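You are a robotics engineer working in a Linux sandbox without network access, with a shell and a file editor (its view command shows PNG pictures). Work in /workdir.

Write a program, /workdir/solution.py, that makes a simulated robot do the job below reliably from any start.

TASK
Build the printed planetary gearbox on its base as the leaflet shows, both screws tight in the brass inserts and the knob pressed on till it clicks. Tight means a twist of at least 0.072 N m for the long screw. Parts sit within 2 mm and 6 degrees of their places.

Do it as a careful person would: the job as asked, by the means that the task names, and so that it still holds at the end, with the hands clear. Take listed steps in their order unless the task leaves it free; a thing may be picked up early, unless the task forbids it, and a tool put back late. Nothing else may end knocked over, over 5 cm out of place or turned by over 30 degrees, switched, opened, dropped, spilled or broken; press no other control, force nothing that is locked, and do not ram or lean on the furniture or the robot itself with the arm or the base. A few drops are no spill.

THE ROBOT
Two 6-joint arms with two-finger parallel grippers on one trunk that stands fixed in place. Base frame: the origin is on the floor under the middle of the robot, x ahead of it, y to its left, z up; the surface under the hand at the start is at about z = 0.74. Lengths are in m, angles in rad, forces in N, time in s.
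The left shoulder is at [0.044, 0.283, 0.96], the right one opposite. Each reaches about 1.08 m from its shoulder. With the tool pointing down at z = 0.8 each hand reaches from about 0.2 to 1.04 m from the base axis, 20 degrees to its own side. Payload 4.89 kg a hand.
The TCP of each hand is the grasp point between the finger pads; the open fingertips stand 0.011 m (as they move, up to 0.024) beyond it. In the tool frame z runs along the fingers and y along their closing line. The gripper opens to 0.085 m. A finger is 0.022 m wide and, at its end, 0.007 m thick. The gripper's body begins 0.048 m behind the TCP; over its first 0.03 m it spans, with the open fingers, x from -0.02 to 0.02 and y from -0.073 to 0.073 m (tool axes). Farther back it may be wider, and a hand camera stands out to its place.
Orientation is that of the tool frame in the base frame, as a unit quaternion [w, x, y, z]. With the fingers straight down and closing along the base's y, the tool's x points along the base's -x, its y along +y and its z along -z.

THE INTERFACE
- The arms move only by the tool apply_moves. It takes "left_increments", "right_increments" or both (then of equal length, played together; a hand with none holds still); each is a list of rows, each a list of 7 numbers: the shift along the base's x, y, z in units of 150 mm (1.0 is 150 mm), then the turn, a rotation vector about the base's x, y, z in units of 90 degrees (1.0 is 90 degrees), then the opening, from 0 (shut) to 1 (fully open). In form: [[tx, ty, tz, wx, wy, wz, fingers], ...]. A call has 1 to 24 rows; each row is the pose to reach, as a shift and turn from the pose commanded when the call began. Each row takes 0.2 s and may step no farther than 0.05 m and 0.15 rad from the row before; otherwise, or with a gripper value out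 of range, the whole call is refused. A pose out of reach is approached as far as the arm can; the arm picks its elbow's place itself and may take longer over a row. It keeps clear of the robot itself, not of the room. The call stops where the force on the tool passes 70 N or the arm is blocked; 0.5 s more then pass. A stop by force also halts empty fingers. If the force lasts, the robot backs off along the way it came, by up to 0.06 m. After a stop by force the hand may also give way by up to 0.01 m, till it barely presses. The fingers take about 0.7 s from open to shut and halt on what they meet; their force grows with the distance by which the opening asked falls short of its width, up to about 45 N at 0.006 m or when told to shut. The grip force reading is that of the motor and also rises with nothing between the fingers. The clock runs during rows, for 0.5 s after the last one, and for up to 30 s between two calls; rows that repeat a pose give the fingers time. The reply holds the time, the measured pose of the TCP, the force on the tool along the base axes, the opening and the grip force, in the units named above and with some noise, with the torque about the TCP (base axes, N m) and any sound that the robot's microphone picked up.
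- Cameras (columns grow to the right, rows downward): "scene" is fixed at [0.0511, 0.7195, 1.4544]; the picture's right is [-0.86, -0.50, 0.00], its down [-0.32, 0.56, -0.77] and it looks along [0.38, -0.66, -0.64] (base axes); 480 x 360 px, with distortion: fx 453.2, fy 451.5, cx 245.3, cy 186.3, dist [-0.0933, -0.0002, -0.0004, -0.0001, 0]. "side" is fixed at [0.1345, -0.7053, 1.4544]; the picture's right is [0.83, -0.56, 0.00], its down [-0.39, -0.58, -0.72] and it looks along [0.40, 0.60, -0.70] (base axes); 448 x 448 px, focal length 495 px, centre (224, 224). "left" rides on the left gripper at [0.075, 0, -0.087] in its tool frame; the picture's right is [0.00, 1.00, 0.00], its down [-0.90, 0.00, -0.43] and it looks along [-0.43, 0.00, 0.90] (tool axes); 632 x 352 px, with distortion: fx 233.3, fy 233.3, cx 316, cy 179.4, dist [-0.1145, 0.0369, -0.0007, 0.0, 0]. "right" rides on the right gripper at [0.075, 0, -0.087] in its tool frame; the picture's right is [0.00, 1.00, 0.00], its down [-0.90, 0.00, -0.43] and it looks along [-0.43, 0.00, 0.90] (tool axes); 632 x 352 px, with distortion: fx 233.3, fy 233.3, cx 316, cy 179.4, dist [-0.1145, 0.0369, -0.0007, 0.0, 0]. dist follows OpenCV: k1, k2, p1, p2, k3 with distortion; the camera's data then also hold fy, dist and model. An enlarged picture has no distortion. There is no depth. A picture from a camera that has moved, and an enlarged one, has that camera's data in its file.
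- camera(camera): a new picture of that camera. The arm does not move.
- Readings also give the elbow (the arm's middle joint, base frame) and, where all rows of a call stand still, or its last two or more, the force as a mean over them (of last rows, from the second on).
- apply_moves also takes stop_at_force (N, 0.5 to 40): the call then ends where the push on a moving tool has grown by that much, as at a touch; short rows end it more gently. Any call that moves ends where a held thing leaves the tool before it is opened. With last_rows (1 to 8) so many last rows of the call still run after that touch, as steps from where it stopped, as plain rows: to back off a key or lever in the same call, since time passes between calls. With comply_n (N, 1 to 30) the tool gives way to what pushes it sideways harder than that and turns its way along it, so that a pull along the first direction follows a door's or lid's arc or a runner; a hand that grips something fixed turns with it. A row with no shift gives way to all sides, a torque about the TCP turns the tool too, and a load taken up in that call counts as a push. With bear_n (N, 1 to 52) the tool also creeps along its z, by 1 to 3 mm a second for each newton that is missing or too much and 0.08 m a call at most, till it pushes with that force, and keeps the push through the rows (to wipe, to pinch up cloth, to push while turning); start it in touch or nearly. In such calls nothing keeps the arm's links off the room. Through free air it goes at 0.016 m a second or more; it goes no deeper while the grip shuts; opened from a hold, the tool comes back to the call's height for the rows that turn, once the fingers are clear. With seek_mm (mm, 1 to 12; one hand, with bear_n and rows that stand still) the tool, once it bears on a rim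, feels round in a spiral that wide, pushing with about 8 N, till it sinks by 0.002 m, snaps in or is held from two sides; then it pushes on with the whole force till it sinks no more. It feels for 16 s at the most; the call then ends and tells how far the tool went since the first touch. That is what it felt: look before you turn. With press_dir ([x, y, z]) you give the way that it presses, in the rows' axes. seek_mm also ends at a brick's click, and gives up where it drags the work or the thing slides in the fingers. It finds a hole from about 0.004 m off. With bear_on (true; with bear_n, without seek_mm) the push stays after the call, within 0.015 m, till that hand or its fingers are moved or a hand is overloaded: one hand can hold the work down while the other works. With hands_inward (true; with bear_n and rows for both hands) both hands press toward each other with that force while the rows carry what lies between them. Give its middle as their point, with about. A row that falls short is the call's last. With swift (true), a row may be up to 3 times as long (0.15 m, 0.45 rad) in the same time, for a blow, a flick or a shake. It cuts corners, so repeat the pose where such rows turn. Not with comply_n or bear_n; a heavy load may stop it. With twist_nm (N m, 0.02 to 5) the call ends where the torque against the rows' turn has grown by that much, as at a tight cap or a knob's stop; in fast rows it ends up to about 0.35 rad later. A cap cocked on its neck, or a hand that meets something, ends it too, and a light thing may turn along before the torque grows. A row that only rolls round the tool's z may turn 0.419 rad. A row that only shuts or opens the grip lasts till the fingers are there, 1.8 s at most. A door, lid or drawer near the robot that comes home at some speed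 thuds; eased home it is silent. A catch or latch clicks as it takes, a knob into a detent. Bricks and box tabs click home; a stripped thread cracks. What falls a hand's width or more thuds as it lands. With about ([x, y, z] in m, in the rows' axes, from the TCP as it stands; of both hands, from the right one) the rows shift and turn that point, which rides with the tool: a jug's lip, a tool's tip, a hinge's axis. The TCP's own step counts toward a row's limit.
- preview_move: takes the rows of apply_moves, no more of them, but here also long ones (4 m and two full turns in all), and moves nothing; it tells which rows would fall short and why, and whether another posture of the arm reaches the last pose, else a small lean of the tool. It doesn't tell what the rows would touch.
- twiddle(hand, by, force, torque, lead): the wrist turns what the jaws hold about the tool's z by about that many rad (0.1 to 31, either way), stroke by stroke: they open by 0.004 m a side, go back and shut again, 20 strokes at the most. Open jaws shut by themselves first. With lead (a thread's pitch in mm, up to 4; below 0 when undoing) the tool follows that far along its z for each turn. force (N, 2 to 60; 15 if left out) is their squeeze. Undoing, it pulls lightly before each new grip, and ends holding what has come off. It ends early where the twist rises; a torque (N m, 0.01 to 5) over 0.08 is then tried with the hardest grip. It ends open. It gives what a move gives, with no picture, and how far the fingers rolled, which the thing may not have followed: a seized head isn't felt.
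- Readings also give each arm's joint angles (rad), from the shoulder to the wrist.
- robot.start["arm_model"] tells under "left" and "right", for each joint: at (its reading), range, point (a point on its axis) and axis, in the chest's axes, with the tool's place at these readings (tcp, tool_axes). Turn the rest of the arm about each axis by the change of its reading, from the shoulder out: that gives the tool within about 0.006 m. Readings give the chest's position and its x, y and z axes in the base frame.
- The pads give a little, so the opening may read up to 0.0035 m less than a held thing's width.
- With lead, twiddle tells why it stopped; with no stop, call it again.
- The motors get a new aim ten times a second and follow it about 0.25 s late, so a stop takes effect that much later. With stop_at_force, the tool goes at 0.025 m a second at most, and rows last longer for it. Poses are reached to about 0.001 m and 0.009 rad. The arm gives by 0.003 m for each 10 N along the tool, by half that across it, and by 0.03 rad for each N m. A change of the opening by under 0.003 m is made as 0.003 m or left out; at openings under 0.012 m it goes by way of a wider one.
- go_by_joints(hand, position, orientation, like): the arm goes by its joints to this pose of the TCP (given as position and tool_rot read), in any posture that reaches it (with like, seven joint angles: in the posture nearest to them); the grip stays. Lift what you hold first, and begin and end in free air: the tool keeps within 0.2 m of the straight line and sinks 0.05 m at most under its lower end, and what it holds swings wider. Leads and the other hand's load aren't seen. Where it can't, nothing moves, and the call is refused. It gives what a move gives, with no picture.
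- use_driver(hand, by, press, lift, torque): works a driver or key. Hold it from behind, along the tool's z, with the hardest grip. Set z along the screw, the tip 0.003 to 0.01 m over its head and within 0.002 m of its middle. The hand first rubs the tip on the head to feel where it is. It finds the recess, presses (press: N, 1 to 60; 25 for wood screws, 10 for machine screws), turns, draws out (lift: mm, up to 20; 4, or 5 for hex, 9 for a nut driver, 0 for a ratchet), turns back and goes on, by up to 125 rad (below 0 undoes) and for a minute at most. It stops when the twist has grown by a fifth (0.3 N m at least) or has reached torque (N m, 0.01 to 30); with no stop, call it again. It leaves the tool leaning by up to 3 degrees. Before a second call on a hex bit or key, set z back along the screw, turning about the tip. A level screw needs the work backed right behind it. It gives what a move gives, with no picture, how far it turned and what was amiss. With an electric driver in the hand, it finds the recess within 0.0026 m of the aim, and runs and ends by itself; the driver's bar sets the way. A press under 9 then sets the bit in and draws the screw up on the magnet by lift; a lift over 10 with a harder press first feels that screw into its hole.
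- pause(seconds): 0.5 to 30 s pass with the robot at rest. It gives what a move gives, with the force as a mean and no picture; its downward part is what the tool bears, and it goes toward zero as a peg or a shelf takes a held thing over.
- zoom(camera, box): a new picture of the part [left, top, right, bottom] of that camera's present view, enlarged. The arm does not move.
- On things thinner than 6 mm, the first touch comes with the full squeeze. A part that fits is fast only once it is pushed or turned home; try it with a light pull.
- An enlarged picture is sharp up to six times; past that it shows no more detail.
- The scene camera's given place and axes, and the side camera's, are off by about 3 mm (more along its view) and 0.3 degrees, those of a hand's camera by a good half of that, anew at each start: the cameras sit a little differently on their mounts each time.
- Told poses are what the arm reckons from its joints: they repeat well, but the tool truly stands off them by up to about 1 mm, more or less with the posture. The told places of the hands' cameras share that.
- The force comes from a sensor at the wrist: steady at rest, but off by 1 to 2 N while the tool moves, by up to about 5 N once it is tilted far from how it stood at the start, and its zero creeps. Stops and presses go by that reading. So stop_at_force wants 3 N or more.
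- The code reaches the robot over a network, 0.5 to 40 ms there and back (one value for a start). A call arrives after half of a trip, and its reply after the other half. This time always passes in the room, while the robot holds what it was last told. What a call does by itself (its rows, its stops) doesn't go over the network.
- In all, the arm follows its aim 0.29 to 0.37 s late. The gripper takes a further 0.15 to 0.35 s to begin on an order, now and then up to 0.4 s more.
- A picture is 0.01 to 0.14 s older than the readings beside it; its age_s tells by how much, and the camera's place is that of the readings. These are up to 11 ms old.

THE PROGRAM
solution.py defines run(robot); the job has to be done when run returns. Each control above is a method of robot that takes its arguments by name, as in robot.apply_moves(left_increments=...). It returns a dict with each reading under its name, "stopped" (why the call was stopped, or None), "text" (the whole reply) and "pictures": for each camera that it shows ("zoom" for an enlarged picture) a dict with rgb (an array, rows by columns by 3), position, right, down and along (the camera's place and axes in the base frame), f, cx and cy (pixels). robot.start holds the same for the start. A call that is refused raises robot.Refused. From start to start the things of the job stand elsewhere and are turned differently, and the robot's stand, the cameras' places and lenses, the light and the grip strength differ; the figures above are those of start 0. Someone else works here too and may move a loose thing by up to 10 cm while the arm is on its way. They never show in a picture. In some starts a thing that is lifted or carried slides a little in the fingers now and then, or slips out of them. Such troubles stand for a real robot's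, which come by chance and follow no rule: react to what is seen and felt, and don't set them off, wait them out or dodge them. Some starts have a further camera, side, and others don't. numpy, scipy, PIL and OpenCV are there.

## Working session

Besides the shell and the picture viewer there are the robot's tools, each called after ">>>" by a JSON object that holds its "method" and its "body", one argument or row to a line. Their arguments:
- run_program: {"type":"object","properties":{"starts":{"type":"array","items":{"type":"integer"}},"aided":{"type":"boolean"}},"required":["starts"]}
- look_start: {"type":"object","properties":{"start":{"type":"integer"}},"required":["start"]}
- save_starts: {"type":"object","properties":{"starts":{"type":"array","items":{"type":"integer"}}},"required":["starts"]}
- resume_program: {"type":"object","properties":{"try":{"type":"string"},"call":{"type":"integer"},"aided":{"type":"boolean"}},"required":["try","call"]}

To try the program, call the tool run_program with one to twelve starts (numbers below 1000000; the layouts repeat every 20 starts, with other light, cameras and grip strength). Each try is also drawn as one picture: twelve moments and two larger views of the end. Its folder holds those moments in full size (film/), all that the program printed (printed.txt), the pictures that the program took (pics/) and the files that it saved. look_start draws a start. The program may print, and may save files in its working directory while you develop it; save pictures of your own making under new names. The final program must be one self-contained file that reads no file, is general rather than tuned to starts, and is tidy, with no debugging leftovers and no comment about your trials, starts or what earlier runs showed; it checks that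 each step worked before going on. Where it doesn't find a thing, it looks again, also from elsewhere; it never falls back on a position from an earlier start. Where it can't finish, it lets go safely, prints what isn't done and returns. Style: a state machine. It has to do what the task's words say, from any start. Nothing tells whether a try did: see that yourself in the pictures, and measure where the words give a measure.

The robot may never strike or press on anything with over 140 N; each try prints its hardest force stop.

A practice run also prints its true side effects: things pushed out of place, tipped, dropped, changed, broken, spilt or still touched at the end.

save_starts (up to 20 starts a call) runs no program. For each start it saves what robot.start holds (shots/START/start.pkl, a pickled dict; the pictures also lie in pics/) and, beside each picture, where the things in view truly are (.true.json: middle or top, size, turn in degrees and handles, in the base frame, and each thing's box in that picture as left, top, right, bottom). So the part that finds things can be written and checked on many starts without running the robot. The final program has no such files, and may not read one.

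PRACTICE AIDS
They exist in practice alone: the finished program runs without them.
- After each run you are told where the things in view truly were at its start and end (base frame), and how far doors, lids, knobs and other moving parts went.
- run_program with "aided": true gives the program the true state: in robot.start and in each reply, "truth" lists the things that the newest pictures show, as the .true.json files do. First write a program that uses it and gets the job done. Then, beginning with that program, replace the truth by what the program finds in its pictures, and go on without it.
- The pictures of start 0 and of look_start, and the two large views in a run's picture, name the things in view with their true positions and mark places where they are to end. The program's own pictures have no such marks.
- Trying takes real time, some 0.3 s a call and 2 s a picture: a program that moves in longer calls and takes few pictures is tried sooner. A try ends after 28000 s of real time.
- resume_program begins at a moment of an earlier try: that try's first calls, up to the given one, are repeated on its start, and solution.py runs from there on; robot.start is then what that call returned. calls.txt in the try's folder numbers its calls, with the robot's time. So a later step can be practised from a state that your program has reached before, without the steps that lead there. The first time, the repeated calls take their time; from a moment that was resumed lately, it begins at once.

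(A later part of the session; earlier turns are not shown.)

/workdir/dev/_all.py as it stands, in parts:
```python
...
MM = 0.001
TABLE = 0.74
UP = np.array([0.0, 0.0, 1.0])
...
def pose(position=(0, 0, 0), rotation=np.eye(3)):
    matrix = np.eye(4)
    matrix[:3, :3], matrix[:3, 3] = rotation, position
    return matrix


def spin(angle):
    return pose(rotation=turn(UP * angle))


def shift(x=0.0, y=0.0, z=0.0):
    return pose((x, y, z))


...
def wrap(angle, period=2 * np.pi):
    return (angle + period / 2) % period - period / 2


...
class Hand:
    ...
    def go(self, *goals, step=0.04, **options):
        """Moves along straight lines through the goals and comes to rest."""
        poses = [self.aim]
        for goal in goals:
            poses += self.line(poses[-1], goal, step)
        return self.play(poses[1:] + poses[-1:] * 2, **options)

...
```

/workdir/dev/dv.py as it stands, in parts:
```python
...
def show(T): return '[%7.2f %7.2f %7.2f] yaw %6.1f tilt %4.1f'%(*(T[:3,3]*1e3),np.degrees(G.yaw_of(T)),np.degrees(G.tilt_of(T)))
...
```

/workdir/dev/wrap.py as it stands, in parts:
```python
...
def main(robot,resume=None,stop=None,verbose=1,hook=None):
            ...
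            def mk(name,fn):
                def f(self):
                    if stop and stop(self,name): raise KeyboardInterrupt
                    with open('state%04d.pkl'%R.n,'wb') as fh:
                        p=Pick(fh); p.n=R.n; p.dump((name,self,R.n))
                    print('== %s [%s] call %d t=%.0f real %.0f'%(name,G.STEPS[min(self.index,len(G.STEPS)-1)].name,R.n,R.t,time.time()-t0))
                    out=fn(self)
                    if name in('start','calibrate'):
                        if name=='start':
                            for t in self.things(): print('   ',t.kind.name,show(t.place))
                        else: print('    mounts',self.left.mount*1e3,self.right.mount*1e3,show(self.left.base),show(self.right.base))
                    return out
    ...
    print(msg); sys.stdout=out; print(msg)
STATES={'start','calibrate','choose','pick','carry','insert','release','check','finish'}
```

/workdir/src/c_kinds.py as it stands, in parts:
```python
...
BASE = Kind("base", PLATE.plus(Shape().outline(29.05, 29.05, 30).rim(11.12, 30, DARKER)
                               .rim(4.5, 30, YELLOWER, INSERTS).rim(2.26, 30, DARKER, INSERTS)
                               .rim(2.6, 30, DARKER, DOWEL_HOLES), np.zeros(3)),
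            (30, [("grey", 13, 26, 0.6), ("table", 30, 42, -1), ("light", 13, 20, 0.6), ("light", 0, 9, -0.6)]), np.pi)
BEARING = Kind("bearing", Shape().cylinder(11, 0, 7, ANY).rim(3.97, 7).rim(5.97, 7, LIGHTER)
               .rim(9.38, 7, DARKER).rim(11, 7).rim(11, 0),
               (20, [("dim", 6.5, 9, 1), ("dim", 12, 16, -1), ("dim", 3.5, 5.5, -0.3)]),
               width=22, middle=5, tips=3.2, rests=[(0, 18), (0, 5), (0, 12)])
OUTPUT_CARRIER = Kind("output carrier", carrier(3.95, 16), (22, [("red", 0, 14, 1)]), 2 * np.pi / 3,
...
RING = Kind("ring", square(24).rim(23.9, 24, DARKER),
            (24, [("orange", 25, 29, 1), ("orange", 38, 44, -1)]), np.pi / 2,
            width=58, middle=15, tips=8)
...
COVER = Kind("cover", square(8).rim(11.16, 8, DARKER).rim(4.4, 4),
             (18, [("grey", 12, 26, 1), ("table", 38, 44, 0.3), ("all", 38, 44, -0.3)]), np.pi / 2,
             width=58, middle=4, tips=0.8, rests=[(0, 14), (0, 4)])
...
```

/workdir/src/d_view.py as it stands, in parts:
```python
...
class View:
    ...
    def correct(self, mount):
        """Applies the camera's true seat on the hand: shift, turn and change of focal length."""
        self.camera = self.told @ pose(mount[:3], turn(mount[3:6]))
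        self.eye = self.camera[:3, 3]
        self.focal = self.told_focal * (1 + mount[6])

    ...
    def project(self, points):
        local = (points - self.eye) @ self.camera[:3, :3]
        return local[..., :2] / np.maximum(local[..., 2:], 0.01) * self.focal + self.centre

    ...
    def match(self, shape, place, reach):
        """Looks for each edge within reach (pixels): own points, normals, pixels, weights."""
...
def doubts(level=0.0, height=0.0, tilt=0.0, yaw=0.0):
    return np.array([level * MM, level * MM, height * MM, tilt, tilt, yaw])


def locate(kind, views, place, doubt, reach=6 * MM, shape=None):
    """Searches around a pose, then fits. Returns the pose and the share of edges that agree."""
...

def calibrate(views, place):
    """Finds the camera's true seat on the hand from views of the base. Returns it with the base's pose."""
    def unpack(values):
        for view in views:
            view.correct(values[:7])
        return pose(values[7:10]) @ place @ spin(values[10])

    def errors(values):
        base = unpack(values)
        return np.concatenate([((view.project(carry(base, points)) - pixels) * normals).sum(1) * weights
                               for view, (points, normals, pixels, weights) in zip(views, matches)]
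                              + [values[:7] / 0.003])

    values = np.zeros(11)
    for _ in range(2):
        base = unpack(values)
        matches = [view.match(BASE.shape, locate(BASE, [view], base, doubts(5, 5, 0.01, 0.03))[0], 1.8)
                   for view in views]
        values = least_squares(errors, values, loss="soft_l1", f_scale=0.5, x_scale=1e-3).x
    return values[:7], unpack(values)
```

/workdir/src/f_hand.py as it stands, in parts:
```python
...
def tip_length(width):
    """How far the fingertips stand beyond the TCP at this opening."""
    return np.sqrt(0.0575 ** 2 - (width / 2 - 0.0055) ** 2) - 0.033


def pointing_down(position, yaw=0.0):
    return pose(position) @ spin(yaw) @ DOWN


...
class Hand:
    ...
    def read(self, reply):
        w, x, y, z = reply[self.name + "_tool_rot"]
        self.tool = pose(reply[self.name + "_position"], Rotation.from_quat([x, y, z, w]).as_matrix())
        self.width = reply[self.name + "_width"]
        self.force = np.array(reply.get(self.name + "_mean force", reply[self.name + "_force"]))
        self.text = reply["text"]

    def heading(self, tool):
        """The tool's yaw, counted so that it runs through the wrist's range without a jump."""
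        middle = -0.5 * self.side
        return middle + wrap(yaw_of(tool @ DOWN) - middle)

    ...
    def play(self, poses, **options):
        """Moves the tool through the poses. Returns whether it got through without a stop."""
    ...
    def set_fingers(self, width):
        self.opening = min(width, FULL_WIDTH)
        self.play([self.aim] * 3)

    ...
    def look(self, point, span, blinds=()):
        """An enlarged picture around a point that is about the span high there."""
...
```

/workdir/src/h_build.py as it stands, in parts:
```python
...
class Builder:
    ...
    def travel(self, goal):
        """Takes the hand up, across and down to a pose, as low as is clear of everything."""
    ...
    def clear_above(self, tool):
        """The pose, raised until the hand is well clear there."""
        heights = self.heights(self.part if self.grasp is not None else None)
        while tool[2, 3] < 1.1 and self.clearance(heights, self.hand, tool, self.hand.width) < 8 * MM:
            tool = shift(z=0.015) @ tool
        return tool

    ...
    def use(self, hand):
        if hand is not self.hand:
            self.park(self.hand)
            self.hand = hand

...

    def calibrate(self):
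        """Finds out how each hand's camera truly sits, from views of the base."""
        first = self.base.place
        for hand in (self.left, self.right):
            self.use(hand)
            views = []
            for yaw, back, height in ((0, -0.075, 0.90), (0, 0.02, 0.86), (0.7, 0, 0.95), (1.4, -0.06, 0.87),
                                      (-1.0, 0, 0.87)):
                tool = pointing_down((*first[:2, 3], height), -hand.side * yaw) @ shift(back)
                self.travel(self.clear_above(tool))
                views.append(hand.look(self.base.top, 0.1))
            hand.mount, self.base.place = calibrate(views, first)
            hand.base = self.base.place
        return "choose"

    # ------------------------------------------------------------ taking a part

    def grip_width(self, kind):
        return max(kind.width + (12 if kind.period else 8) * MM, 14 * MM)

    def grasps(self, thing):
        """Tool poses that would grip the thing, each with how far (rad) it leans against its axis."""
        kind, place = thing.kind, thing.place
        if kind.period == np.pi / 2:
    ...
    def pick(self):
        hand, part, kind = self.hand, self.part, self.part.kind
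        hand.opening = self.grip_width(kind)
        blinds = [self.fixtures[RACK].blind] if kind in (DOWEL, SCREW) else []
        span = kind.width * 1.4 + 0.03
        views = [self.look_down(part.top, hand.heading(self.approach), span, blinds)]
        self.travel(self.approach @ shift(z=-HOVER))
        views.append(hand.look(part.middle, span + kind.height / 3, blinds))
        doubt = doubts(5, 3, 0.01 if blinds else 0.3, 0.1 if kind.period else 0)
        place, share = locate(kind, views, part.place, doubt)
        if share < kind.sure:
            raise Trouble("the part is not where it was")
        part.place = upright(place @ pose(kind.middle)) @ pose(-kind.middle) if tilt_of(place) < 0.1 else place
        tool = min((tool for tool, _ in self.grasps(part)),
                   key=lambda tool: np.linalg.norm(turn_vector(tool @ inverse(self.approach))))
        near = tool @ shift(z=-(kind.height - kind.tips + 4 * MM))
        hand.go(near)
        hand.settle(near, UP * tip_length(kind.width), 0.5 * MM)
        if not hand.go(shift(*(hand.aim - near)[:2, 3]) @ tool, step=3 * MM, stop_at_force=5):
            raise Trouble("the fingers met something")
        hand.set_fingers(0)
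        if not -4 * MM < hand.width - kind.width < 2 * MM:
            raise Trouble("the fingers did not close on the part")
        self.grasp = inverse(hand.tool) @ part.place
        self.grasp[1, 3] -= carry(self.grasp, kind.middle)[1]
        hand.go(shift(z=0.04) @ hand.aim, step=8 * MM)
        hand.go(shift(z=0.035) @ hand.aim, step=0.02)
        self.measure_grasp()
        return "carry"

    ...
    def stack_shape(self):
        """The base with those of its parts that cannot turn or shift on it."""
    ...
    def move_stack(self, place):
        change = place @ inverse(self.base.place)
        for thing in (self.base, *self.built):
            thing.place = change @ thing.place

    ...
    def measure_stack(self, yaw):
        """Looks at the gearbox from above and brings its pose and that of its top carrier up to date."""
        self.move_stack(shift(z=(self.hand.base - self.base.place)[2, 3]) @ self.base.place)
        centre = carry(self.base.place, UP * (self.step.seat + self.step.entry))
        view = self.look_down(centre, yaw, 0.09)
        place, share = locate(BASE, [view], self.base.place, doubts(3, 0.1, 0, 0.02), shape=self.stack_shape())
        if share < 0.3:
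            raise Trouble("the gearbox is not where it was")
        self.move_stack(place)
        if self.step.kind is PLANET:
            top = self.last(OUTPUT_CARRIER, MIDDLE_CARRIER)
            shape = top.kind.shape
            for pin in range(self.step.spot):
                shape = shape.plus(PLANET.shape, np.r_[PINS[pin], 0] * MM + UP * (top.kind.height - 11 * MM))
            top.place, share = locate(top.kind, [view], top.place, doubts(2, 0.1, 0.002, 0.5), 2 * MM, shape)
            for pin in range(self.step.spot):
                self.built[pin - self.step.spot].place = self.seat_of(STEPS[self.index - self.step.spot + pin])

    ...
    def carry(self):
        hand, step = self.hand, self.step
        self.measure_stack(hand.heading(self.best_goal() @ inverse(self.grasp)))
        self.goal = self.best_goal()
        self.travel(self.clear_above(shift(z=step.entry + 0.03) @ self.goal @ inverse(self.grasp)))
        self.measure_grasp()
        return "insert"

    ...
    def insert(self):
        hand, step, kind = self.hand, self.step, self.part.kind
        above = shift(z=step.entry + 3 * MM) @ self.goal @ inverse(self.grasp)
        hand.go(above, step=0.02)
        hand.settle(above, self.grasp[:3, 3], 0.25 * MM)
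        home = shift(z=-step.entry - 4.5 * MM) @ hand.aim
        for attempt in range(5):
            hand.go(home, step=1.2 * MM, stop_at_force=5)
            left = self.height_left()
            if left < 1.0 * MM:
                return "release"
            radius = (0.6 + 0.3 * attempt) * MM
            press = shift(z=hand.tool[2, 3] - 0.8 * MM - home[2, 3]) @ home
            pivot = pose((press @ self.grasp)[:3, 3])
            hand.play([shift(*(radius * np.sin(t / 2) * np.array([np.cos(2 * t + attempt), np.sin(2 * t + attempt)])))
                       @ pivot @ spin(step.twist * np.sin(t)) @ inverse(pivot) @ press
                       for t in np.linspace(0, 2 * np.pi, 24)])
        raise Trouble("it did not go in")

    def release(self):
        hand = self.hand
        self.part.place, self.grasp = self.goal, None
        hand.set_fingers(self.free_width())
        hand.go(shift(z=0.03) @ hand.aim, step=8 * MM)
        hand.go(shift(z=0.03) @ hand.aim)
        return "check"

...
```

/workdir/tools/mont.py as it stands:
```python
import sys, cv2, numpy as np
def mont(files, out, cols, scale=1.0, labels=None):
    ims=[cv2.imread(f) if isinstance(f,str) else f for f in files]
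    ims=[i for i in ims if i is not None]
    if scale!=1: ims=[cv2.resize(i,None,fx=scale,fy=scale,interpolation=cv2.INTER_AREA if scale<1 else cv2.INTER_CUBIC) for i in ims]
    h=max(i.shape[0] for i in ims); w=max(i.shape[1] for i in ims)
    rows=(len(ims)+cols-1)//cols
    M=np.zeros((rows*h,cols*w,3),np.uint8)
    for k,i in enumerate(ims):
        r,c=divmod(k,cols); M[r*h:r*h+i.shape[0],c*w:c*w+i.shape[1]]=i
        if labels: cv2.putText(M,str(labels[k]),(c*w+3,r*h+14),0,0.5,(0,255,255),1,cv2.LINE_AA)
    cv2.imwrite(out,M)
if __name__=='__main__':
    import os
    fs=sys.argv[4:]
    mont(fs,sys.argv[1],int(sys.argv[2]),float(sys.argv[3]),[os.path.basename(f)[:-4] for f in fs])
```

```bash
cd /workdir; cat dev/dv.py; ls runs | tail -20; cat runs/013_start0/log.txt | tail -50; ls runs/013_start0
```

```text
"""dev helpers: load source pieces, saved pictures, overlays"""
import sys, json, glob, os, pickle, types
import numpy as np, cv2
np.set_printoptions(precision=4,suppress=True,linewidth=200)
sys.path.insert(0,'/workdir/tools')
from mont import mont
def source(): return ''.join(open(f).read() for f in sorted(glob.glob('/workdir/src/*.py')))
def module():
    m=types.ModuleType('gearbox'); sys.modules['gearbox']=m
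    open('/workdir/dev/_all.py','w').write(source()) if os.access('/workdir/dev',os.W_OK) and os.getcwd().startswith('/workdir') and 'runs' not in os.getcwd() else None
    exec(compile(source(),'/workdir/dev/_all.py','exec'),m.__dict__); return m
G=module()
calR=np.array([0.579,-1.584,0.988,-0.098,0.470,2.677,-0.245])*1e-3
calL=np.array([0.556,-1.687,1.339,-0.184,-0.639,0.894,3.38])*1e-3
def pic(path):
    d=json.load(open(path[:-4]+'.json')); d['rgb']=cv2.imread(path)[:,:,::-1].copy(); return d
def load(path,cal=np.zeros(7),blinds=()):
    p=pic(path); return G.View(p,G.camera_pose(p),cal,blinds)
def overlay(view,shape,place,crop=None,k=2,im=None):
    im=cv2.resize(view.rgb[:,:,::-1],None,fx=k,fy=k,interpolation=cv2.INTER_CUBIC) if im is None else im
    pts,n,px,w=view.match(shape,place,1.8)
    uv=view.project(G.carry(place,pts)); e=np.abs(((uv-px)*n).sum(1))
    al=min(1.5,max(0.6,0.15e-3*view.scale(place[:3,3])))
    for p,ok in zip(uv,(w>0.4)&(e<al)):
        cv2.circle(im,tuple((((p+.5)*k-.5)*16).astype(int)),16,(0,255,0) if ok else (255,0,255),-1,cv2.LINE_AA,4)
    if crop and len(uv):
        c=((uv.min(0)+uv.max(0))/2*k).astype(int); h=int(max((uv.max(0)-uv.min(0)).max()*k*0.62,30))
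        im=cv2.resize(cv2.getRectSubPix(im,(2*h,2*h),tuple(map(float,c))),(crop,crop),interpolation=cv2.INTER_AREA)
    elif crop: im=np.zeros((crop,crop,3),np.uint8)
    return im
def ortho(view,place,hx,hy,res,z=0):
    X,Y=np.meshgrid(np.arange(-hx,hx,res),-np.arange(-hy,hy,res))
    uv=view.project(G.carry(place,np.stack([X,Y,0*X+z],-1))).astype(np.float32)
    return cv2.remap(view.rgb,uv[...,0],uv[...,1],cv2.INTER_CUBIC)[:,:,::-1].copy()
def gridlines(im,hx,hy,res,every=0.01):
    for x in np.arange(-int(hx/every),int(hx/every)+1):
        u=int(round((x*every+hx)/res)); cv2.line(im,(u,0),(u,6),(0,255,255)); cv2.putText(im,str(int(round(x*every*1000))),(u-8,18),0,0.3,(0,255,255))
    for y in np.arange(-int(hy/every),int(hy/every)+1):
        v=int(round((hy-y*every)/res)); cv2.line(im,(0,v),(6,v),(0,255,255)); cv2.putText(im,str(int(round(y*every*1000))),(8,v+3),0,0.3,(0,255,255))
    return im
def show(T): return '[%7.2f %7.2f %7.2f] yaw %6.1f tilt %4.1f'%(*(T[:3,3]*1e3),np.degrees(G.yaw_of(T)),np.degrees(G.tilt_of(T)))
def ray(v,uv): return G.unit(v.camera[:3,:3]@np.r_[(np.array(uv)-v.centre)/v.focal,1])
def tri(obs):
    A=np.zeros((3,3)); b=np.zeros(3)
    for v,uv in obs:
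        d=ray(v,uv); M=np.eye(3)-np.outer(d,d); A+=M; b+=M@v.eye
    return np.linalg.solve(A,b)
def fitdims(build,dims,groups,free=(0,1,5),reaches=(6,4,2.5,2,1.8)):
    dims=np.array(dims,float)+0.0031; places=[p for _,p in groups]; nf=len(free); nd=len(dims)
    def mv(p,d):
        e=np.zeros(6); e[list(free)]=d*1e-3; return G.pose(p[:3,3]+e[:3],G.turn(e[3:])@p[:3,:3])
    for r in list(reaches)+[reaches[-1]]*4:
      for rep in range(2):
        sh=build(*dims); M=[]
        for (views,_),p in zip(groups,places):
            for v in views:
                eye=G.carry(G.inverse(p),v.eye)
                keep=Shape_nohide(sh).edges(eye); vis=~sh.hides(keep[:,:3],eye)&v.shows(G.carry(p,keep[:,:3]))
                pts,n,px,w=v.match(sh,p,r); M.append((v,eye,vis,n,px,w))
        def res(x):
            s=Shape_nohide(build(*x[:nd])); o=[]; k=0
            for gi,((views,_),p) in enumerate(zip(groups,places)):
                q=mv(p,x[nd+nf*gi:nd+nf*gi+nf])
                for _ in views:
                    v,eye,vis,n,px,w=M[k]; k+=1
                    e=s.edges(eye)
                    if len(e)!=len(vis): return None
                    o.append(((v.project(G.carry(q,e[vis,:3]))-px)*n).sum(1))
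            return np.concatenate(o)
        x=np.r_[dims,np.zeros(nf*len(groups))]; e0=res(x); J=[]
        for i in range(len(x)):
            for h in (1e-4,-1e-4):
                e=res(x+np.eye(len(x))[i]*h)
                if e is not None: break
            J.append((e-e0)/h)
        J=np.array(J).T; W=np.concatenate([m[5] for m in M]); d=np.zeros(len(x))
        for _ in range(4):
            w=W/(1+((e0+J@d)/(0.35*r))**2)**2
            d=-np.linalg.solve(J.T@(J*w[:,None])+0.5*np.eye(len(x)),J.T@(e0*w))
        x=x+d; dims=x[:nd]; places=[mv(p,x[nd+nf*i:nd+nf*i+nf]) for i,p in enumerate(places)]
    return dims,places
def Shape_nohide(sh):
    s=G.Shape(); s.lines=sh.lines; s.sides=sh.sides; return s
003_start0
004_start0
005_start0
006_start0
007_start0
008_start0
009_start21
009_start22
009_start23
009_start25
009_start29
009_start30
009_start32
009_start35
009_start36
009_start38
010_start0
011_start0
012_start0
013_start0
      go<take_survey       #14 r [ 335.40    0.20 1119.60] yaw    0.0 tilt  0.0 err   0.4   0.2  -0.4 F   0.2  -1.1   0.1 w 85.2 
      go<take_survey       #16 r [ 335.10 -249.80 1119.70] yaw    0.0 tilt  0.0 err   0.1   0.2  -0.3 F   0.1  -0.4  -0.1 w 85.2 
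      go<take_survey       #18 r [ 334.50 -480.00 1120.10] yaw    0.0 tilt  0.0 err  -0.5   0.0   0.1 F   0.6  -0.7   0.1 w 85.2 
    base [ 396.70   -3.45  741.09] yaw   71.1 tilt  0.0
    rack [ 329.45 -222.21  740.92] yaw  -80.7 tilt  0.0
    driver [ 527.37 -368.12  741.22] yaw   -2.3 tilt  0.0
    block [ 528.65 -368.02  740.72] yaw   88.5 tilt  0.0
    board [ 330.05  168.73  741.36] yaw   89.9 tilt  0.0
    bearing [ 302.18  105.79  754.36] yaw    0.0 tilt  0.0
    bearing [ 357.97  105.88  754.41] yaw    0.0 tilt  0.0
    output carrier [ 256.76  -89.08  741.38] yaw   55.5 tilt  0.0
    middle carrier [ 532.41 -257.06  741.38] yaw  105.6 tilt  0.0
    planet [ 554.59   -5.32  741.15] yaw   -0.0 tilt  0.0
    planet [ 492.74  -28.98  741.22] yaw    0.0 tilt  0.0
    planet [ 419.21  367.87  740.46] yaw    0.0 tilt  0.0
    planet [ 216.10  141.35  740.72] yaw    0.0 tilt  0.0
    planet [ 237.37   -8.02  740.86] yaw    0.0 tilt  0.0
    planet [ 328.27  324.15  740.35] yaw    0.0 tilt  0.0
    ring [ 516.09  250.94  740.80] yaw   59.2 tilt  0.0
    ring [ 453.89  154.74  740.99] yaw   43.2 tilt  0.0
    sun gear [ 454.79 -278.77  739.96] yaw    0.0 tilt  0.0
    cover [ 413.27 -166.76  750.93] yaw   72.4 tilt  0.0
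    knob [ 510.57 -101.51  740.93] yaw   -0.0 tilt  0.0
    dowel [ 320.94 -170.40  746.92] yaw  -80.7 tilt  0.0
    dowel [ 326.61 -204.94  746.92] yaw  -80.7 tilt  0.0
    screw [ 332.29 -239.48  746.92] yaw  -80.7 tilt  0.0
    screw [ 337.97 -274.01  746.92] yaw  -80.7 tilt  0.0
== calibrate [the bearing in the base] call 19 t=26 real 61
      go<park              #20 r [ 350.00 -680.20 1150.10] yaw    0.0 tilt  0.0 err   0.0  -0.2   0.1 F   0.5  -0.4   1.1 w 85.2 
      go<park              #33 l [ 349.80  680.60 1149.50] yaw    0.2 tilt  0.1 err  -0.2   0.6  -0.5 F  -0.1   0.4   0.2 w 85.2 
    mounts [ 1.123  -0.2083  0.0082  2.0736 -2.3006 -2.6892 -0.8625] [ 0.4767 -0.4913 -0.0389 -0.0624  0.506   0.1626  0.3585] [ 397.16   -2.79  741.69] yaw   71.2 tilt  0.0 [ 396.34   -2.51  740.80] yaw   71.1 tilt  0.0
== choose [the bearing in the base] call 44 t=102 real 147
== pick [the bearing in the base] call 44 t=102 real 148
    pick           #48 [ 302.07  106.41  754.01] yaw   -0.0 tilt  4.0 share 0.70  moved -0.11  0.62 -0.35
      go<pick              #49 r [ 302.20  107.30  789.40] yaw   14.9 tilt  0.2 err   0.2   0.5   0.2 F   1.1   0.1   0.4 w 30.0 
      settle<pick          #50 r [ 302.10  107.20  789.60] yaw   14.9 tilt  0.2 err   0.2   0.8   0.5 F   0.3  -0.5   1.0 w 30.0 
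      go<pick              #51 r [ 301.90  107.20  781.60] yaw   14.9 tilt  0.2 err   0.0   0.8   0.2 F   0.2   0.4   0.5 w 30.0 
      set_fingers<pick     #52 r [ 302.00  107.50  783.60] yaw   15.1 tilt  0.1 err   0.1   1.1   2.2 F  -0.4   0.3   4.3 w 0.0 
Traceback (most recent call last):
  File "/workdir/dev/wrap.py", line 91, in main
    try: B.run(state)
         ~~~~~^^^^^^^
  File "/workdir/dev/_all.py", line 1179, in run
    state = getattr(self, state)()
  File "/workdir/dev/wrap.py", line 83, in f
    out=fn(self)
  File "/workdir/dev/_all.py", line 1043, in pick
    raise Trouble("the fingers did not close on the part")
gearbox.Trouble: the fingers did not close on the part
END index 0 calls 52 real 167 cpu 29 Trouble('the fingers did not close on the part')
calls.txt
film
film.png
fits0.jpg
log.txt
pics
printed.txt
room19.pkl
solution.py
state0000.pkl
state0019.pkl
state0044.pkl
```

View /workdir/start0/pics/000_scene.png

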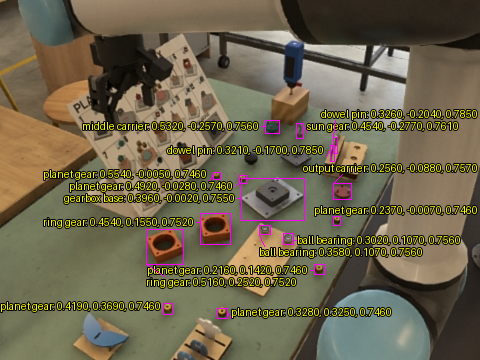

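```bash
cd /workdir; python - <<'E'
import re
p='src/d_view.py'; s=open(p).read()
s=s[:s.index('def calibrate(')]+'''def calibrate(views, shape, place):
    """Finds the camera's true seat on the hand from views of the gearbox. Returns it with the gearbox's pose."""
    def unpack(values):
        for view in views:
            view.correct(values[:7])
        return shift(*values[7:9]) @ place @ spin(values[9])

    def errors(values):
        base = unpack(values)
        return np.concatenate([((view.project(carry(base, points)) - pixels) * normals).sum(1) * weights
                               for view, (points, normals, pixels, weights) in zip(views, matches)]
                              + [values[:7] / 0.003])

    values = np.zeros(10)
    for _ in range(2):
        base = unpack(values)
        matches = [view.match(shape, locate(BASE, [view], base, doubts(5, 5, 0.01, 0.03), shape=shape)[0], 1.8)
                   for view in views]
        values = least_squares(errors, values, loss="soft_l1", f_scale=0.5, x_scale=1e-3).x
    return values[:7], unpack(values)


'''
open(p,'w').write(s)
p='src/h_build.py'; s=open(p).read()
a=s.index('    def calibrate(self):'); b=s.index('    # ------------------------------------------------------------ taking a part')
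s=s[:a]+'''    def calibrate(self):
        """Finds out how the hand's camera truly sits, from views of the gearbox."""
        hand, views = self.hand, []
        self.move_stack(shift(z=TABLE - self.base.place[2, 3]) @ self.base.place)
        top = max((thing.top for thing in (self.base, *self.built) if thing.kind in (BASE, RING, COVER)),
                  key=lambda point: point[2])
        for yaw, back, height in ((0, -0.075, 0.13), (0, 0.02, 0.09), (0.7, 0, 0.18), (1.4, -0.06, 0.1), (-1, 0, 0.1)):
            self.travel(self.clear_above(pointing_down(top + UP * height, -hand.side * yaw) @ shift(back)))
            views.append(hand.look(top, 0.1))
        hand.mount, place = calibrate(views, self.stack_shape(), self.base.place)
        self.move_stack(place)
        return "choose"

'''+s[b:]
s=s.replace('''        self.use(hand)
        return "pick"''','''        self.use(hand)
        return "pick" if hand.mount.any() else "calibrate"''')
s=s.replace('''        self.move_stack(shift(z=(self.hand.base - self.base.place)[2, 3]) @ self.base.place)
''','')
s=s.replace('''        hand.set_fingers(0)
        if not -4''','''        hand.set_fingers(kind.width - 3 * MM if kind is BEARING else 0)
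        if not -4''')
s=s.replace('''            if left < 1.0 * MM:
                return "release"''','''            print('        left %.2f'%(left*1e3))
            if left < (2.9 if kind is BEARING else 1.0) * MM:
                return "release"''')
s=s.replace('''        hand.go(shift(z=0.03) @ hand.aim, step=8 * MM)
        hand.go(shift(z=0.03) @ hand.aim)
        return "check"''','''        if self.part.kind is BEARING:
            return "press"
        hand.go(shift(z=0.03) @ hand.aim, step=8 * MM)
        hand.go(shift(z=0.03) @ hand.aim)
        return "check"

    def press(self):
        hand, part = self.hand, self.part
        down = pointing_down(part.top + UP * tip_length(12.5 * MM), hand.heading(hand.aim))
        hand.go(shift(z=6 * MM) @ down, step=5 * MM)
        hand.set_fingers(12.5 * MM)
        hand.go(shift(z=-2 * MM) @ down, step=1.2 * MM, stop_at_force=5)
        print('        touch %.2f'%((hand.tool-down)[2,3]*1e3))
        hand.play([hand.aim] * 8, bear_n=20)
        print('        pressed %.2f'%((hand.tool-down)[2,3]*1e3))
        hand.aim = hand.tool
        hand.go(shift(z=0.06) @ down, step=0.02)
        return "check"''')
open(p,'w').write(s)
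p='src/c_kinds.py'; s=open(p).read()
s=s.replace("width=22, middle=5, tips=3.2,","width=22, middle=5, tips=1.8,")
open(p,'w').write(s)
p='dev/wrap.py'; s=open(p).read()
s=s.replace("print('    mounts',self.left.mount*1e3,self.right.mount*1e3,show(self.left.base),show(self.right.base))","print('    mount',self.hand.name,self.hand.mount*1e3,show(self.base.place))")
s=s.replace("STATES={'start',","STATES={'press','start',")
open(p,'w').write(s)
E
cat > solution.py <<'E'
import sys; sys.path.insert(0,'/workdir/dev')
import wrap
def run(robot):
    wrap.main(robot,resume='/workdir/runs/013_start0/state0019.pkl',stop=lambda B,s:B.index>=5)
E
python -c "
import sys; sys.path.insert(0,'dev'); import dv"
```

```text
(no output)
```

>>> {"method": "resume_program", "body": {
  "try": "013_start0",
  "call": 19
}}

```text
start 0: the program ran to its end; ended at 246 s after 128 calls; force stops 0; side effects: none; picture: runs/014_start0/film.png
truly, at the start (base frame, m): gearbox base middle [0.396, -0.002, 0.755], turned -109.0 degrees; planet gear middle [0.419, 0.369, 0.746], turned -156.0 degrees; planet gear middle [0.328, 0.325, 0.746], turned -124.0 degrees; planet gear middle [0.216, 0.142, 0.746], turned -154.0 degrees; planet gear middle [0.554, -0.005, 0.746], turned -128.0 degrees; planet gear middle [0.492, -0.028, 0.746], turned -65.0 degrees; planet gear middle [0.237, -0.007, 0.746], turned 8.0 degrees; ball bearing middle [0.302, 0.107, 0.756], turned -90.0 degrees; ball bearing middle [0.358, 0.107, 0.756], turned -90.0 degrees; output carrier middle [0.256, -0.088, 0.757], turned 56.0 degrees; middle carrier middle [0.532, -0.257, 0.756], turned -15.0 degrees; sun gear middle [0.454, -0.277, 0.761], turned -143.0 degrees; dowel pin middle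 [0.321, -0.17, 0.785], turned -81.0 degrees; dowel pin middle [0.326, -0.204, 0.785], turned -81.0 degrees; ring gear middle [0.454, 0.155, 0.752], turned 43.0 degrees; ring gear middle [0.516, 0.252, 0.752], turned -31.0 degrees
truly, at the end (base frame, m): gearbox base middle [0.397, -0.002, 0.755], turned -109.0 degrees; planet gear middle [0.408, -0.012, 0.787], turned 152.0 degrees; planet gear middle [0.328, 0.325, 0.746], turned -124.0 degrees; planet gear middle [0.216, 0.142, 0.746], turned -154.0 degrees; planet gear middle [0.399, 0.013, 0.787], turned -67.0 degrees; planet gear middle [0.382, -0.007, 0.787], turned -49.0 degrees; planet gear middle [0.237, -0.007, 0.746], turned 8.0 degrees; ball bearing middle [0.396, -0.002, 0.769], turned -87.0 degrees; ball bearing middle [0.358, 0.107, 0.756], turned -90.0 degrees; output carrier middle [0.396, -0.002, 0.774], turned 79.0 degrees; middle carrier middle [0.532, -0.257, 0.756], turned -15.0 degrees; sun gear middle [0.454, -0.277, 0.761], turned -143.0 degrees; dowel pin middle [0.321, -0.17, 0.785], turned -81.0 degrees; dowel pin middle [0.326, -0.204, 0.785], turned -81.0 degrees; ring gear middle [0.454, 0.155, 0.752], turned 43.0 degrees; ring gear middle [0.516, 0.252, 0.752], turned -31.0 degrees
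END index 5 calls 147 real 256 cpu 17
```

```bash
cd /workdir; cat runs/014_start0/log.txt | cut -c1-170
```

```text
== calibrate [the bearing in the base] call 19 t=0 real 0
    mount right [ 0.1153 -0.4832  0.9826  1.4473  2.1715  3.8247 -1.3255] [ 396.35   -2.56  740.00] yaw   70.9 tilt  0.0
== choose [the bearing in the base] call 29 t=44 real 24
== pick [the bearing in the base] call 29 t=44 real 25
    pick           #33 [ 301.76  106.87  753.51] yaw    0.0 tilt  0.4 share 0.92  moved -0.42  1.08 -0.85
      go<pick              #34 r [ 302.10  107.40  788.70] yaw   15.2 tilt  0.3 err   0.3   0.5  -0.0 F   0.8   0.1  -0.1 w 30.0 
      settle<pick          #35 r [ 301.60  107.00  788.40] yaw   15.2 tilt  0.3 err  -0.0   0.4  -0.4 F   0.8  -0.2  -0.4 w 30.0 
      go<pick              #36 r [ 301.60  106.90  779.50] yaw   15.2 tilt  0.3 err  -0.0   0.3  -0.0 F   0.5   0.5   1.1 w 30.0 
      set_fingers<pick     #37 r [ 301.60  106.90  779.50] yaw   15.2 tilt  0.3 err  -0.0   0.3  -0.0 F   0.6   0.4   1.1 w 22.0 
      go<pick              #38 r [ 301.40  106.70  819.70] yaw   15.2 tilt  0.3 err  -0.2   0.1   0.2 F   0.3  -0.1   0.5 w 22.0 
      go<pick              #39 r [ 301.40  106.50  854.00] yaw   15.2 tilt  0.3 err  -0.2  -0.1  -0.5 F   0.0  -0.2  -0.1 w 22.0 
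    measure_grasp  #40 [ 301.76  106.21  827.84] yaw    0.0 tilt  0.3 share 0.96  moved  0.17 -0.26 -0.17
== carry [the bearing in the base] call 40 t=63 real 46
    measure_stack  #42 [ 396.40   -2.22  740.03] yaw   70.9 tilt  0.0 share 0.89  moved  0.05  0.34  0.03
    measure_grasp  #44 [ 396.49   -2.26  800.49] yaw    3.6 tilt  0.3 share 0.92  moved  0.03  0.01 -0.05
== insert [the bearing in the base] call 44 t=69 real 56
      go<insert            #45 r [ 396.00   -1.80  799.80] yaw   18.8 tilt  0.7 err   0.1   0.1   0.6 F   0.3   0.5  -0.1 w 22.0 
      #46 apply_moves: stopped in row 5 (right hand): the force on the tool changed by as much as was asked; the commanded pose now lies on the row's line, as far along a
      go<insert            #46 r [ 396.10   -1.90  796.20] yaw   18.8 tilt  0.7 err   0.2  -0.0   5.5 F   0.1   0.4   0.5 w 22.0 STOP
        left 3.96
      insert               #47 r [ 395.60   -0.90  796.50] yaw   18.3 tilt  0.3 err  -0.3   1.0   1.1 F   0.0  -0.1   3.3 w 22.0 
      #48 apply_moves: stopped in row 4 (right hand): the force on the tool changed by as much as was asked; the commanded pose now lies on the row's line, as far along a
      go<insert            #48 r [ 395.60   -1.00  796.30] yaw   18.3 tilt  0.3 err  -0.3   0.9   5.6 F   0.0  -0.4   0.7 w 22.0 STOP
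        left 4.06
      insert               #49 r [ 396.00   -2.50  795.00] yaw   18.8 tilt  0.6 err   0.1  -0.6  -0.5 F   0.8   0.0  -0.3 w 22.0 
      #50 apply_moves: stopped in row 5 (right hand): the force on the tool changed by as much as was asked; the commanded pose now lies on the row's line, as far along a
      go<insert            #50 r [ 396.10   -2.60  794.10] yaw   18.8 tilt  0.6 err   0.2  -0.7   3.4 F   1.2  -0.2   0.7 w 22.0 STOP
        left 1.86
== release [the bearing in the base] call 50 t=86 real 75
      set_fingers<release  #51 r [ 396.10   -2.60  794.00] yaw   18.8 tilt  0.6 err   0.0   0.0  -0.1 F   1.1  -0.4   0.2 w 26.8 
== press [the bearing in the base] call 51 t=88 real 77
      go<press             #52 r [ 396.80   -2.50  803.60] yaw   18.8 tilt  0.3 err   0.4  -0.3   0.1 F   0.6  -0.4  -0.3 w 26.8 
      set_fingers<press    #53 r [ 396.80   -2.50  803.60] yaw   18.8 tilt  0.2 err   0.4  -0.3   0.1 F   0.3  -0.2  -0.7 w 12.8 
      go<press             #54 r [ 396.70   -2.10  797.20] yaw   18.8 tilt  0.4 err   0.3   0.1   1.7 F   0.6  -0.8   3.6 w 12.8 
        touch -0.32
      press                #55 r [ 396.70   -1.90  797.20] yaw   18.8 tilt  0.4 err   0.3   0.3   1.7 F  -2.6  -3.7  18.5 w 13.2 
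        pressed -0.32
      go<press             #56 r [ 395.70   -2.80  849.40] yaw   18.8 tilt  0.5 err  -0.7  -0.6  -8.1 F  -0.0  -0.8  -0.3 w 12.8 STOP
== check [the bearing in the base] call 56 t=98 real 89
    check          #57 [ 396.39   -2.63  766.12] yaw    3.4 tilt  0.1 share 1.00  moved -0.02 -0.41  0.09
== choose [the output carrier] call 57 t=98 real 91
== pick [the output carrier] call 57 t=98 real 91
    pick           #61 [ 256.33  -88.05  740.19] yaw   55.6 tilt  0.2 share 0.78  moved -0.44  1.03 -1.19
      go<pick              #62 r [ 257.10  -87.20  801.20] yaw   15.1 tilt  0.4 err   0.8   0.8   0.7 F   0.4  -0.5   1.2 w 52.0 
      settle<pick          #63 r [ 256.10  -88.00  800.40] yaw   15.1 tilt  0.4 err   0.3   0.4   0.3 F   0.6  -0.8   0.7 w 52.0 
      go<pick              #64 r [ 256.00  -88.00  778.50] yaw   15.1 tilt  0.4 err   0.2   0.4   0.2 F   0.7  -0.1   0.1 w 52.0 
      set_fingers<pick     #65 r [ 256.00  -88.10  778.60] yaw   15.1 tilt  0.4 err   0.2   0.3   0.3 F   0.7  -0.2   0.1 w 39.6 
      go<pick              #66 r [ 256.20  -88.20  818.60] yaw   15.1 tilt  0.4 err   0.4   0.2   0.3 F   0.8  -0.1  -0.1 w 39.6 
      go<pick              #67 r [ 255.90  -88.60  853.60] yaw   15.1 tilt  0.5 err   0.1  -0.2   0.3 F   0.6  -0.2  -0.2 w 39.6 
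    measure_grasp  #68 [ 256.67  -88.93  814.98] yaw   55.4 tilt  0.4 share 0.73  moved  0.31 -0.25 -0.20
== carry [the output carrier] call 68 t=114 real 109
    measure_stack  #70 [ 396.18   -2.54  740.04] yaw   71.0 tilt  0.0 share 0.75  moved -0.23 -0.32  0.01
    measure_grasp  #72 [ 397.16   -2.19  803.16] yaw   86.3 tilt  0.4 share 0.77  moved  0.19 -0.03 -0.12
== insert [the output carrier] call 72 t=120 real 118
      go<insert            #73 r [ 396.40   -2.40  814.90] yaw   45.9 tilt  0.3 err   1.0   0.5   0.1 F   0.5   0.0   0.5 w 39.2 
      settle<insert        #74 r [ 395.40   -3.00  815.10] yaw   45.9 tilt  0.3 err   0.8   0.2   0.4 F   0.5  -0.3   0.3 w 39.2 
      settle<insert        #75 r [ 395.40   -3.00  814.70] yaw   45.9 tilt  0.3 err   0.9   0.0   0.2 F   0.5  -0.5   0.2 w 39.2 
      go<insert            #76 r [ 395.60   -2.70  795.80] yaw   45.9 tilt  0.3 err   1.1   0.3   1.8 F   0.6  -1.1   3.8 w 39.2 
        left 0.02
== release [the output carrier] call 76 t=129 real 129
      set_fingers<release  #77 r [ 395.50   -2.70  793.60] yaw   45.9 tilt  0.3 err   1.0   0.3  -0.4 F   0.2  -0.7   1.4 w 44.8 
      go<release           #78 r [ 395.30   -3.10  823.70] yaw   45.9 tilt  0.3 err   0.8  -0.1  -0.3 F   0.1  -0.2  -0.3 w 44.8 
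      go<release           #79 r [ 395.10   -3.30  854.00] yaw   45.9 tilt  0.3 err   0.6  -0.3   0.0 F  -0.3  -1.0   0.0 w 44.8 
== check [the output carrier] call 79 t=134 real 133
    check          #80 [ 396.25   -2.59  757.14] yaw   78.7 tilt  0.1 share 0.80  moved  0.07 -0.04  0.10
== choose [planet 1 of stage 1] call 80 t=134 real 134
== pick [planet 1 of stage 1] call 80 t=134 real 138
    pick           #84 [ 553.61   -4.08  740.63] yaw   -0.0 tilt  1.7 share 0.58  moved -0.97  1.23 -0.51
      go<pick              #85 r [ 554.50   -3.70  781.00] yaw   14.9 tilt  0.3 err   0.7   0.5  -0.1 F   0.7  -0.5   0.2 w 24.8 
      settle<pick          #86 r [ 554.00   -4.20  780.70] yaw   14.9 tilt  0.3 err   0.6   0.2  -0.4 F   0.4  -0.0   0.5 w 24.8 
      go<pick              #87 r [ 553.90   -4.40  768.40] yaw   14.9 tilt  0.3 err   0.5   0.0   0.3 F  -0.3  -1.2   1.0 w 24.8 
      set_fingers<pick     #88 r [ 554.00   -4.40  768.40] yaw   14.9 tilt  0.3 err   0.6   0.0   0.3 F  -0.3  -1.3   1.0 w 17.2 
      go<pick              #89 r [ 553.80   -4.30  808.30] yaw   14.9 tilt  0.3 err   0.4   0.1   0.2 F   0.9  -0.5   0.3 w 17.2 
      go<pick              #90 r [ 554.00   -4.20  843.40] yaw   14.9 tilt  0.3 err   0.6   0.2   0.3 F   0.3  -0.4   0.4 w 17.2 
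    measure_grasp  #91 [ 553.95   -4.56  815.58] yaw   -0.0 tilt  0.3 share 0.80  moved  0.06 -0.30 -0.06
== carry [planet 1 of stage 1] call 91 t=153 real 155
    measure_stack  #93 [ 396.41   -2.29  740.09] yaw   71.0 tilt  0.0 share 0.96  moved  0.23  0.25  0.05
    measure_stack  #93 [ 396.09   -2.60  757.10] yaw   78.7 tilt  0.0 share 0.81  moved -0.32 -0.31  0.01
    measure_grasp  #95 [ 399.88   11.94  821.74] yaw   59.9 tilt  0.7 share 0.55  moved -0.06 -0.10 -0.03
== insert [planet 1 of stage 1] call 95 t=160 real 163
      go<insert            #96 r [ 399.30   12.30  822.90] yaw   74.9 tilt  0.8 err   0.7   0.2  -0.0 F   0.8  -0.3   0.7 w 17.2 
      settle<insert        #97 r [ 399.40   12.40  822.80] yaw   74.9 tilt  0.8 err   1.4   0.4  -0.2 F   0.9  -0.7   1.0 w 17.2 
      settle<insert        #98 r [ 398.40   12.10  823.00] yaw   74.9 tilt  0.8 err   1.1   0.3  -0.1 F   0.8  -0.7   0.1 w 17.2 
      go<insert            #99 r [ 398.30   12.50  809.60] yaw   74.9 tilt  0.8 err   1.0   0.7   2.0 F  -0.6  -0.8   4.7 w 17.2 
        left 0.66
== release [planet 1 of stage 1] call 99 t=168 real 173
      set_fingers<release  #100 r [ 398.30   12.40  809.70] yaw   74.9 tilt  0.8 err   1.0   0.6   2.1 F  -0.2  -0.6   0.8 w 21.6 
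      go<release           #101 r [ 398.30   11.90  838.00] yaw   74.9 tilt  0.8 err   1.0   0.1   0.4 F   0.2  -0.4   0.5 w 21.6 
      go<release           #102 r [ 397.90   12.10  868.00] yaw   74.9 tilt  0.8 err   0.6   0.3   0.4 F  -0.2  -1.0   0.7 w 21.6 
== check [planet 1 of stage 1] call 102 t=173 real 178
    check          #103 [ 398.77   12.23  782.13] yaw   60.0 tilt  0.3 share 0.82  moved -0.25  0.12  1.04
== choose [planet 2 of stage 1] call 103 t=173 real 179
== pick [planet 2 of stage 1] call 103 t=173 real 182
    pick           #107 [ 492.00  -28.32  740.68] yaw    0.0 tilt  0.4 share 0.61  moved -0.74  0.66 -0.54
      go<pick              #108 r [ 492.50  -28.20  781.40] yaw   15.3 tilt  0.6 err   0.4   0.1   0.3 F   0.1  -0.9   0.2 w 24.4 
      go<pick              #109 r [ 492.60  -28.00  768.50] yaw   15.3 tilt  0.6 err   0.5   0.3   0.4 F   0.7   0.2   0.9 w 24.4 
      set_fingers<pick     #110 r [ 492.60  -28.00  768.50] yaw   15.3 tilt  0.6 err   0.5   0.3   0.4 F   0.6   0.2   1.1 w 16.8 
      go<pick              #111 r [ 492.40  -28.20  808.50] yaw   15.3 tilt  0.6 err   0.3   0.1   0.4 F   0.0  -0.4   0.1 w 16.8 
      go<pick              #112 r [ 492.70  -27.90  843.50] yaw   15.3 tilt  0.6 err   0.6   0.4   0.4 F   0.4   0.2   0.2 w 16.8 
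    measure_grasp  #113 [ 492.31  -28.55  815.68] yaw   -0.0 tilt  0.2 share 0.73  moved  0.14 -0.28 -0.00
== carry [planet 2 of stage 1] call 113 t=190 real 198
    measure_stack  #115 [ 396.40   -2.36  740.11] yaw   71.0 tilt  0.0 share 0.97  moved -0.01 -0.07  0.02
    measure_stack  #115 [ 396.21   -2.43  757.14] yaw   79.0 tilt  0.1 share 0.78  moved  0.13  0.24  0.02
    measure_grasp  #117 [ 383.11   -7.06  822.07] yaw   15.3 tilt  0.2 share 0.85  moved  0.06 -0.02 -0.01
== insert [planet 2 of stage 1] call 117 t=196 real 205
      go<insert            #118 r [ 382.80   -6.40  823.00] yaw   30.6 tilt  0.6 err   0.6   0.3   0.1 F   0.3   0.1   0.4 w 16.8 
      settle<insert        #119 r [ 382.90   -6.40  823.40] yaw   30.6 tilt  0.6 err   1.1   0.4   0.5 F   0.6   0.5   0.4 w 16.8 
      settle<insert        #120 r [ 382.30   -6.80  823.10] yaw   30.6 tilt  0.6 err   1.0   0.1   0.5 F   0.1   0.3   0.6 w 16.8 
      #121 apply_moves: stopped in row 14 (right hand): the force on the tool changed by as much as was asked; the commanded pose now lies on the row's line, as far along
      go<insert            #121 r [ 382.60   -6.60  809.50] yaw   30.6 tilt  0.6 err   1.3   0.3   2.4 F  -0.1   0.5   1.3 w 16.8 STOP
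        left 0.55
== release [planet 2 of stage 1] call 121 t=204 real 212
      set_fingers<release  #122 r [ 382.60   -6.70  809.50] yaw   30.6 tilt  0.6 err   0.0  -0.1   0.0 F  -0.1  -0.1   0.8 w 21.6 
      go<release           #123 r [ 382.30   -6.80  839.50] yaw   30.6 tilt  0.6 err  -0.3  -0.2   0.0 F  -0.4  -0.3   0.3 w 21.6 
      go<release           #124 r [ 382.30   -7.10  869.10] yaw   30.6 tilt  0.6 err  -0.3  -0.5  -0.4 F  -0.3  -0.5   0.3 w 21.6 
== check [planet 2 of stage 1] call 124 t=208 real 216
    check          #125 [ 382.07   -7.44  781.15] yaw   15.0 tilt  0.1 share 0.88  moved  0.05 -0.13  0.04
== choose [planet 3 of stage 1] call 125 t=208 real 217
== pick [planet 3 of stage 1] call 125 t=208 real 219
    pick           #129 [ 419.23  369.15  740.07] yaw    0.0 tilt  2.7 share 0.85  moved  0.02  1.28 -0.40
      go<pick              #130 r [ 418.80  368.30  780.10] yaw   14.8 tilt  0.2 err  -0.3  -0.6  -0.4 F   0.7   0.4   0.2 w 24.4 
      settle<pick          #131 r [ 418.90  368.20  781.20] yaw   14.8 tilt  0.2 err  -0.3  -1.0   0.5 F   0.2  -0.2   0.1 w 24.4 
      settle<pick          #132 r [ 419.20  369.40  780.00] yaw   14.8 tilt  0.2 err  -0.1  -0.3  -0.2 F   0.2  -0.5   0.8 w 24.4 
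      go<pick              #133 r [ 419.40  369.50  767.60] yaw   14.8 tilt  0.2 err   0.1  -0.2   0.1 F  -0.3  -0.3   0.6 w 24.4 
      set_fingers<pick     #134 r [ 419.40  369.50  767.60] yaw   14.8 tilt  0.2 err   0.1  -0.2   0.1 F  -0.3  -0.3   0.7 w 16.8 
      go<pick              #135 r [ 419.20  369.60  806.90] yaw   14.8 tilt  0.2 err  -0.1  -0.1  -0.6 F   0.1  -0.3  -0.0 w 16.8 
      go<pick              #136 r [ 419.30  369.20  842.40] yaw   14.8 tilt  0.2 err   0.0  -0.5  -0.1 F  -0.4  -0.6   0.1 w 16.8 
    measure_grasp  #137 [ 418.99  368.78  814.90] yaw    0.0 tilt  0.2 share 0.78  moved  0.14 -0.29  0.05
== carry [planet 3 of stage 1] call 137 t=228 real 236
    measure_stack  #139 [ 396.44   -2.35  740.11] yaw   71.0 tilt  0.0 share 0.98  moved  0.04  0.01  0.00
    measure_stack  #139 [ 396.10   -2.32  757.16] yaw   79.5 tilt  0.1 share 0.78  moved -0.14  0.10  0.02
    measure_grasp  #141 [ 407.32  -12.17  821.63] yaw  -52.7 tilt  0.2 share 0.77  moved  0.01  0.01  0.02
== insert [planet 3 of stage 1] call 141 t=236 real 246
      go<insert            #142 r [ 408.00  -12.20  822.30] yaw  -37.9 tilt  0.1 err  -0.1  -0.1  -0.3 F  -0.0  -0.2   1.2 w 16.8 
      #143 apply_moves: stopped in row 15 (right hand): the force on the tool changed by as much as was asked; the commanded pose now lies on the row's line, as far along
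      go<insert            #143 r [ 408.00  -12.10  808.60] yaw  -37.9 tilt  0.1 err  -0.1  -0.0   1.5 F  -0.2  -1.2   6.0 w 16.8 STOP
        left 0.02
== release [planet 3 of stage 1] call 143 t=241 real 251
      set_fingers<release  #144 r [ 408.00  -12.10  808.60] yaw  -37.9 tilt  0.1 err   0.0   0.0   0.0 F   0.1  -0.3   1.4 w 21.6 
      go<release           #145 r [ 408.00  -12.50  838.80] yaw  -37.9 tilt  0.1 err   0.0  -0.4   0.2 F  -0.2  -0.5   0.2 w 21.6 
      go<release           #146 r [ 408.00  -12.50  868.10] yaw  -37.9 tilt  0.1 err   0.0  -0.4  -0.5 F  -0.6  -0.4   0.7 w 21.6 
== check [planet 3 of stage 1] call 146 t=246 real 255
    check          #147 [ 407.41  -12.13  781.00] yaw  -52.5 tilt  0.1 share 0.88  moved -0.10 -0.06 -0.11
stopped as asked
END index 5 calls 147 real 256 cpu 17 
```

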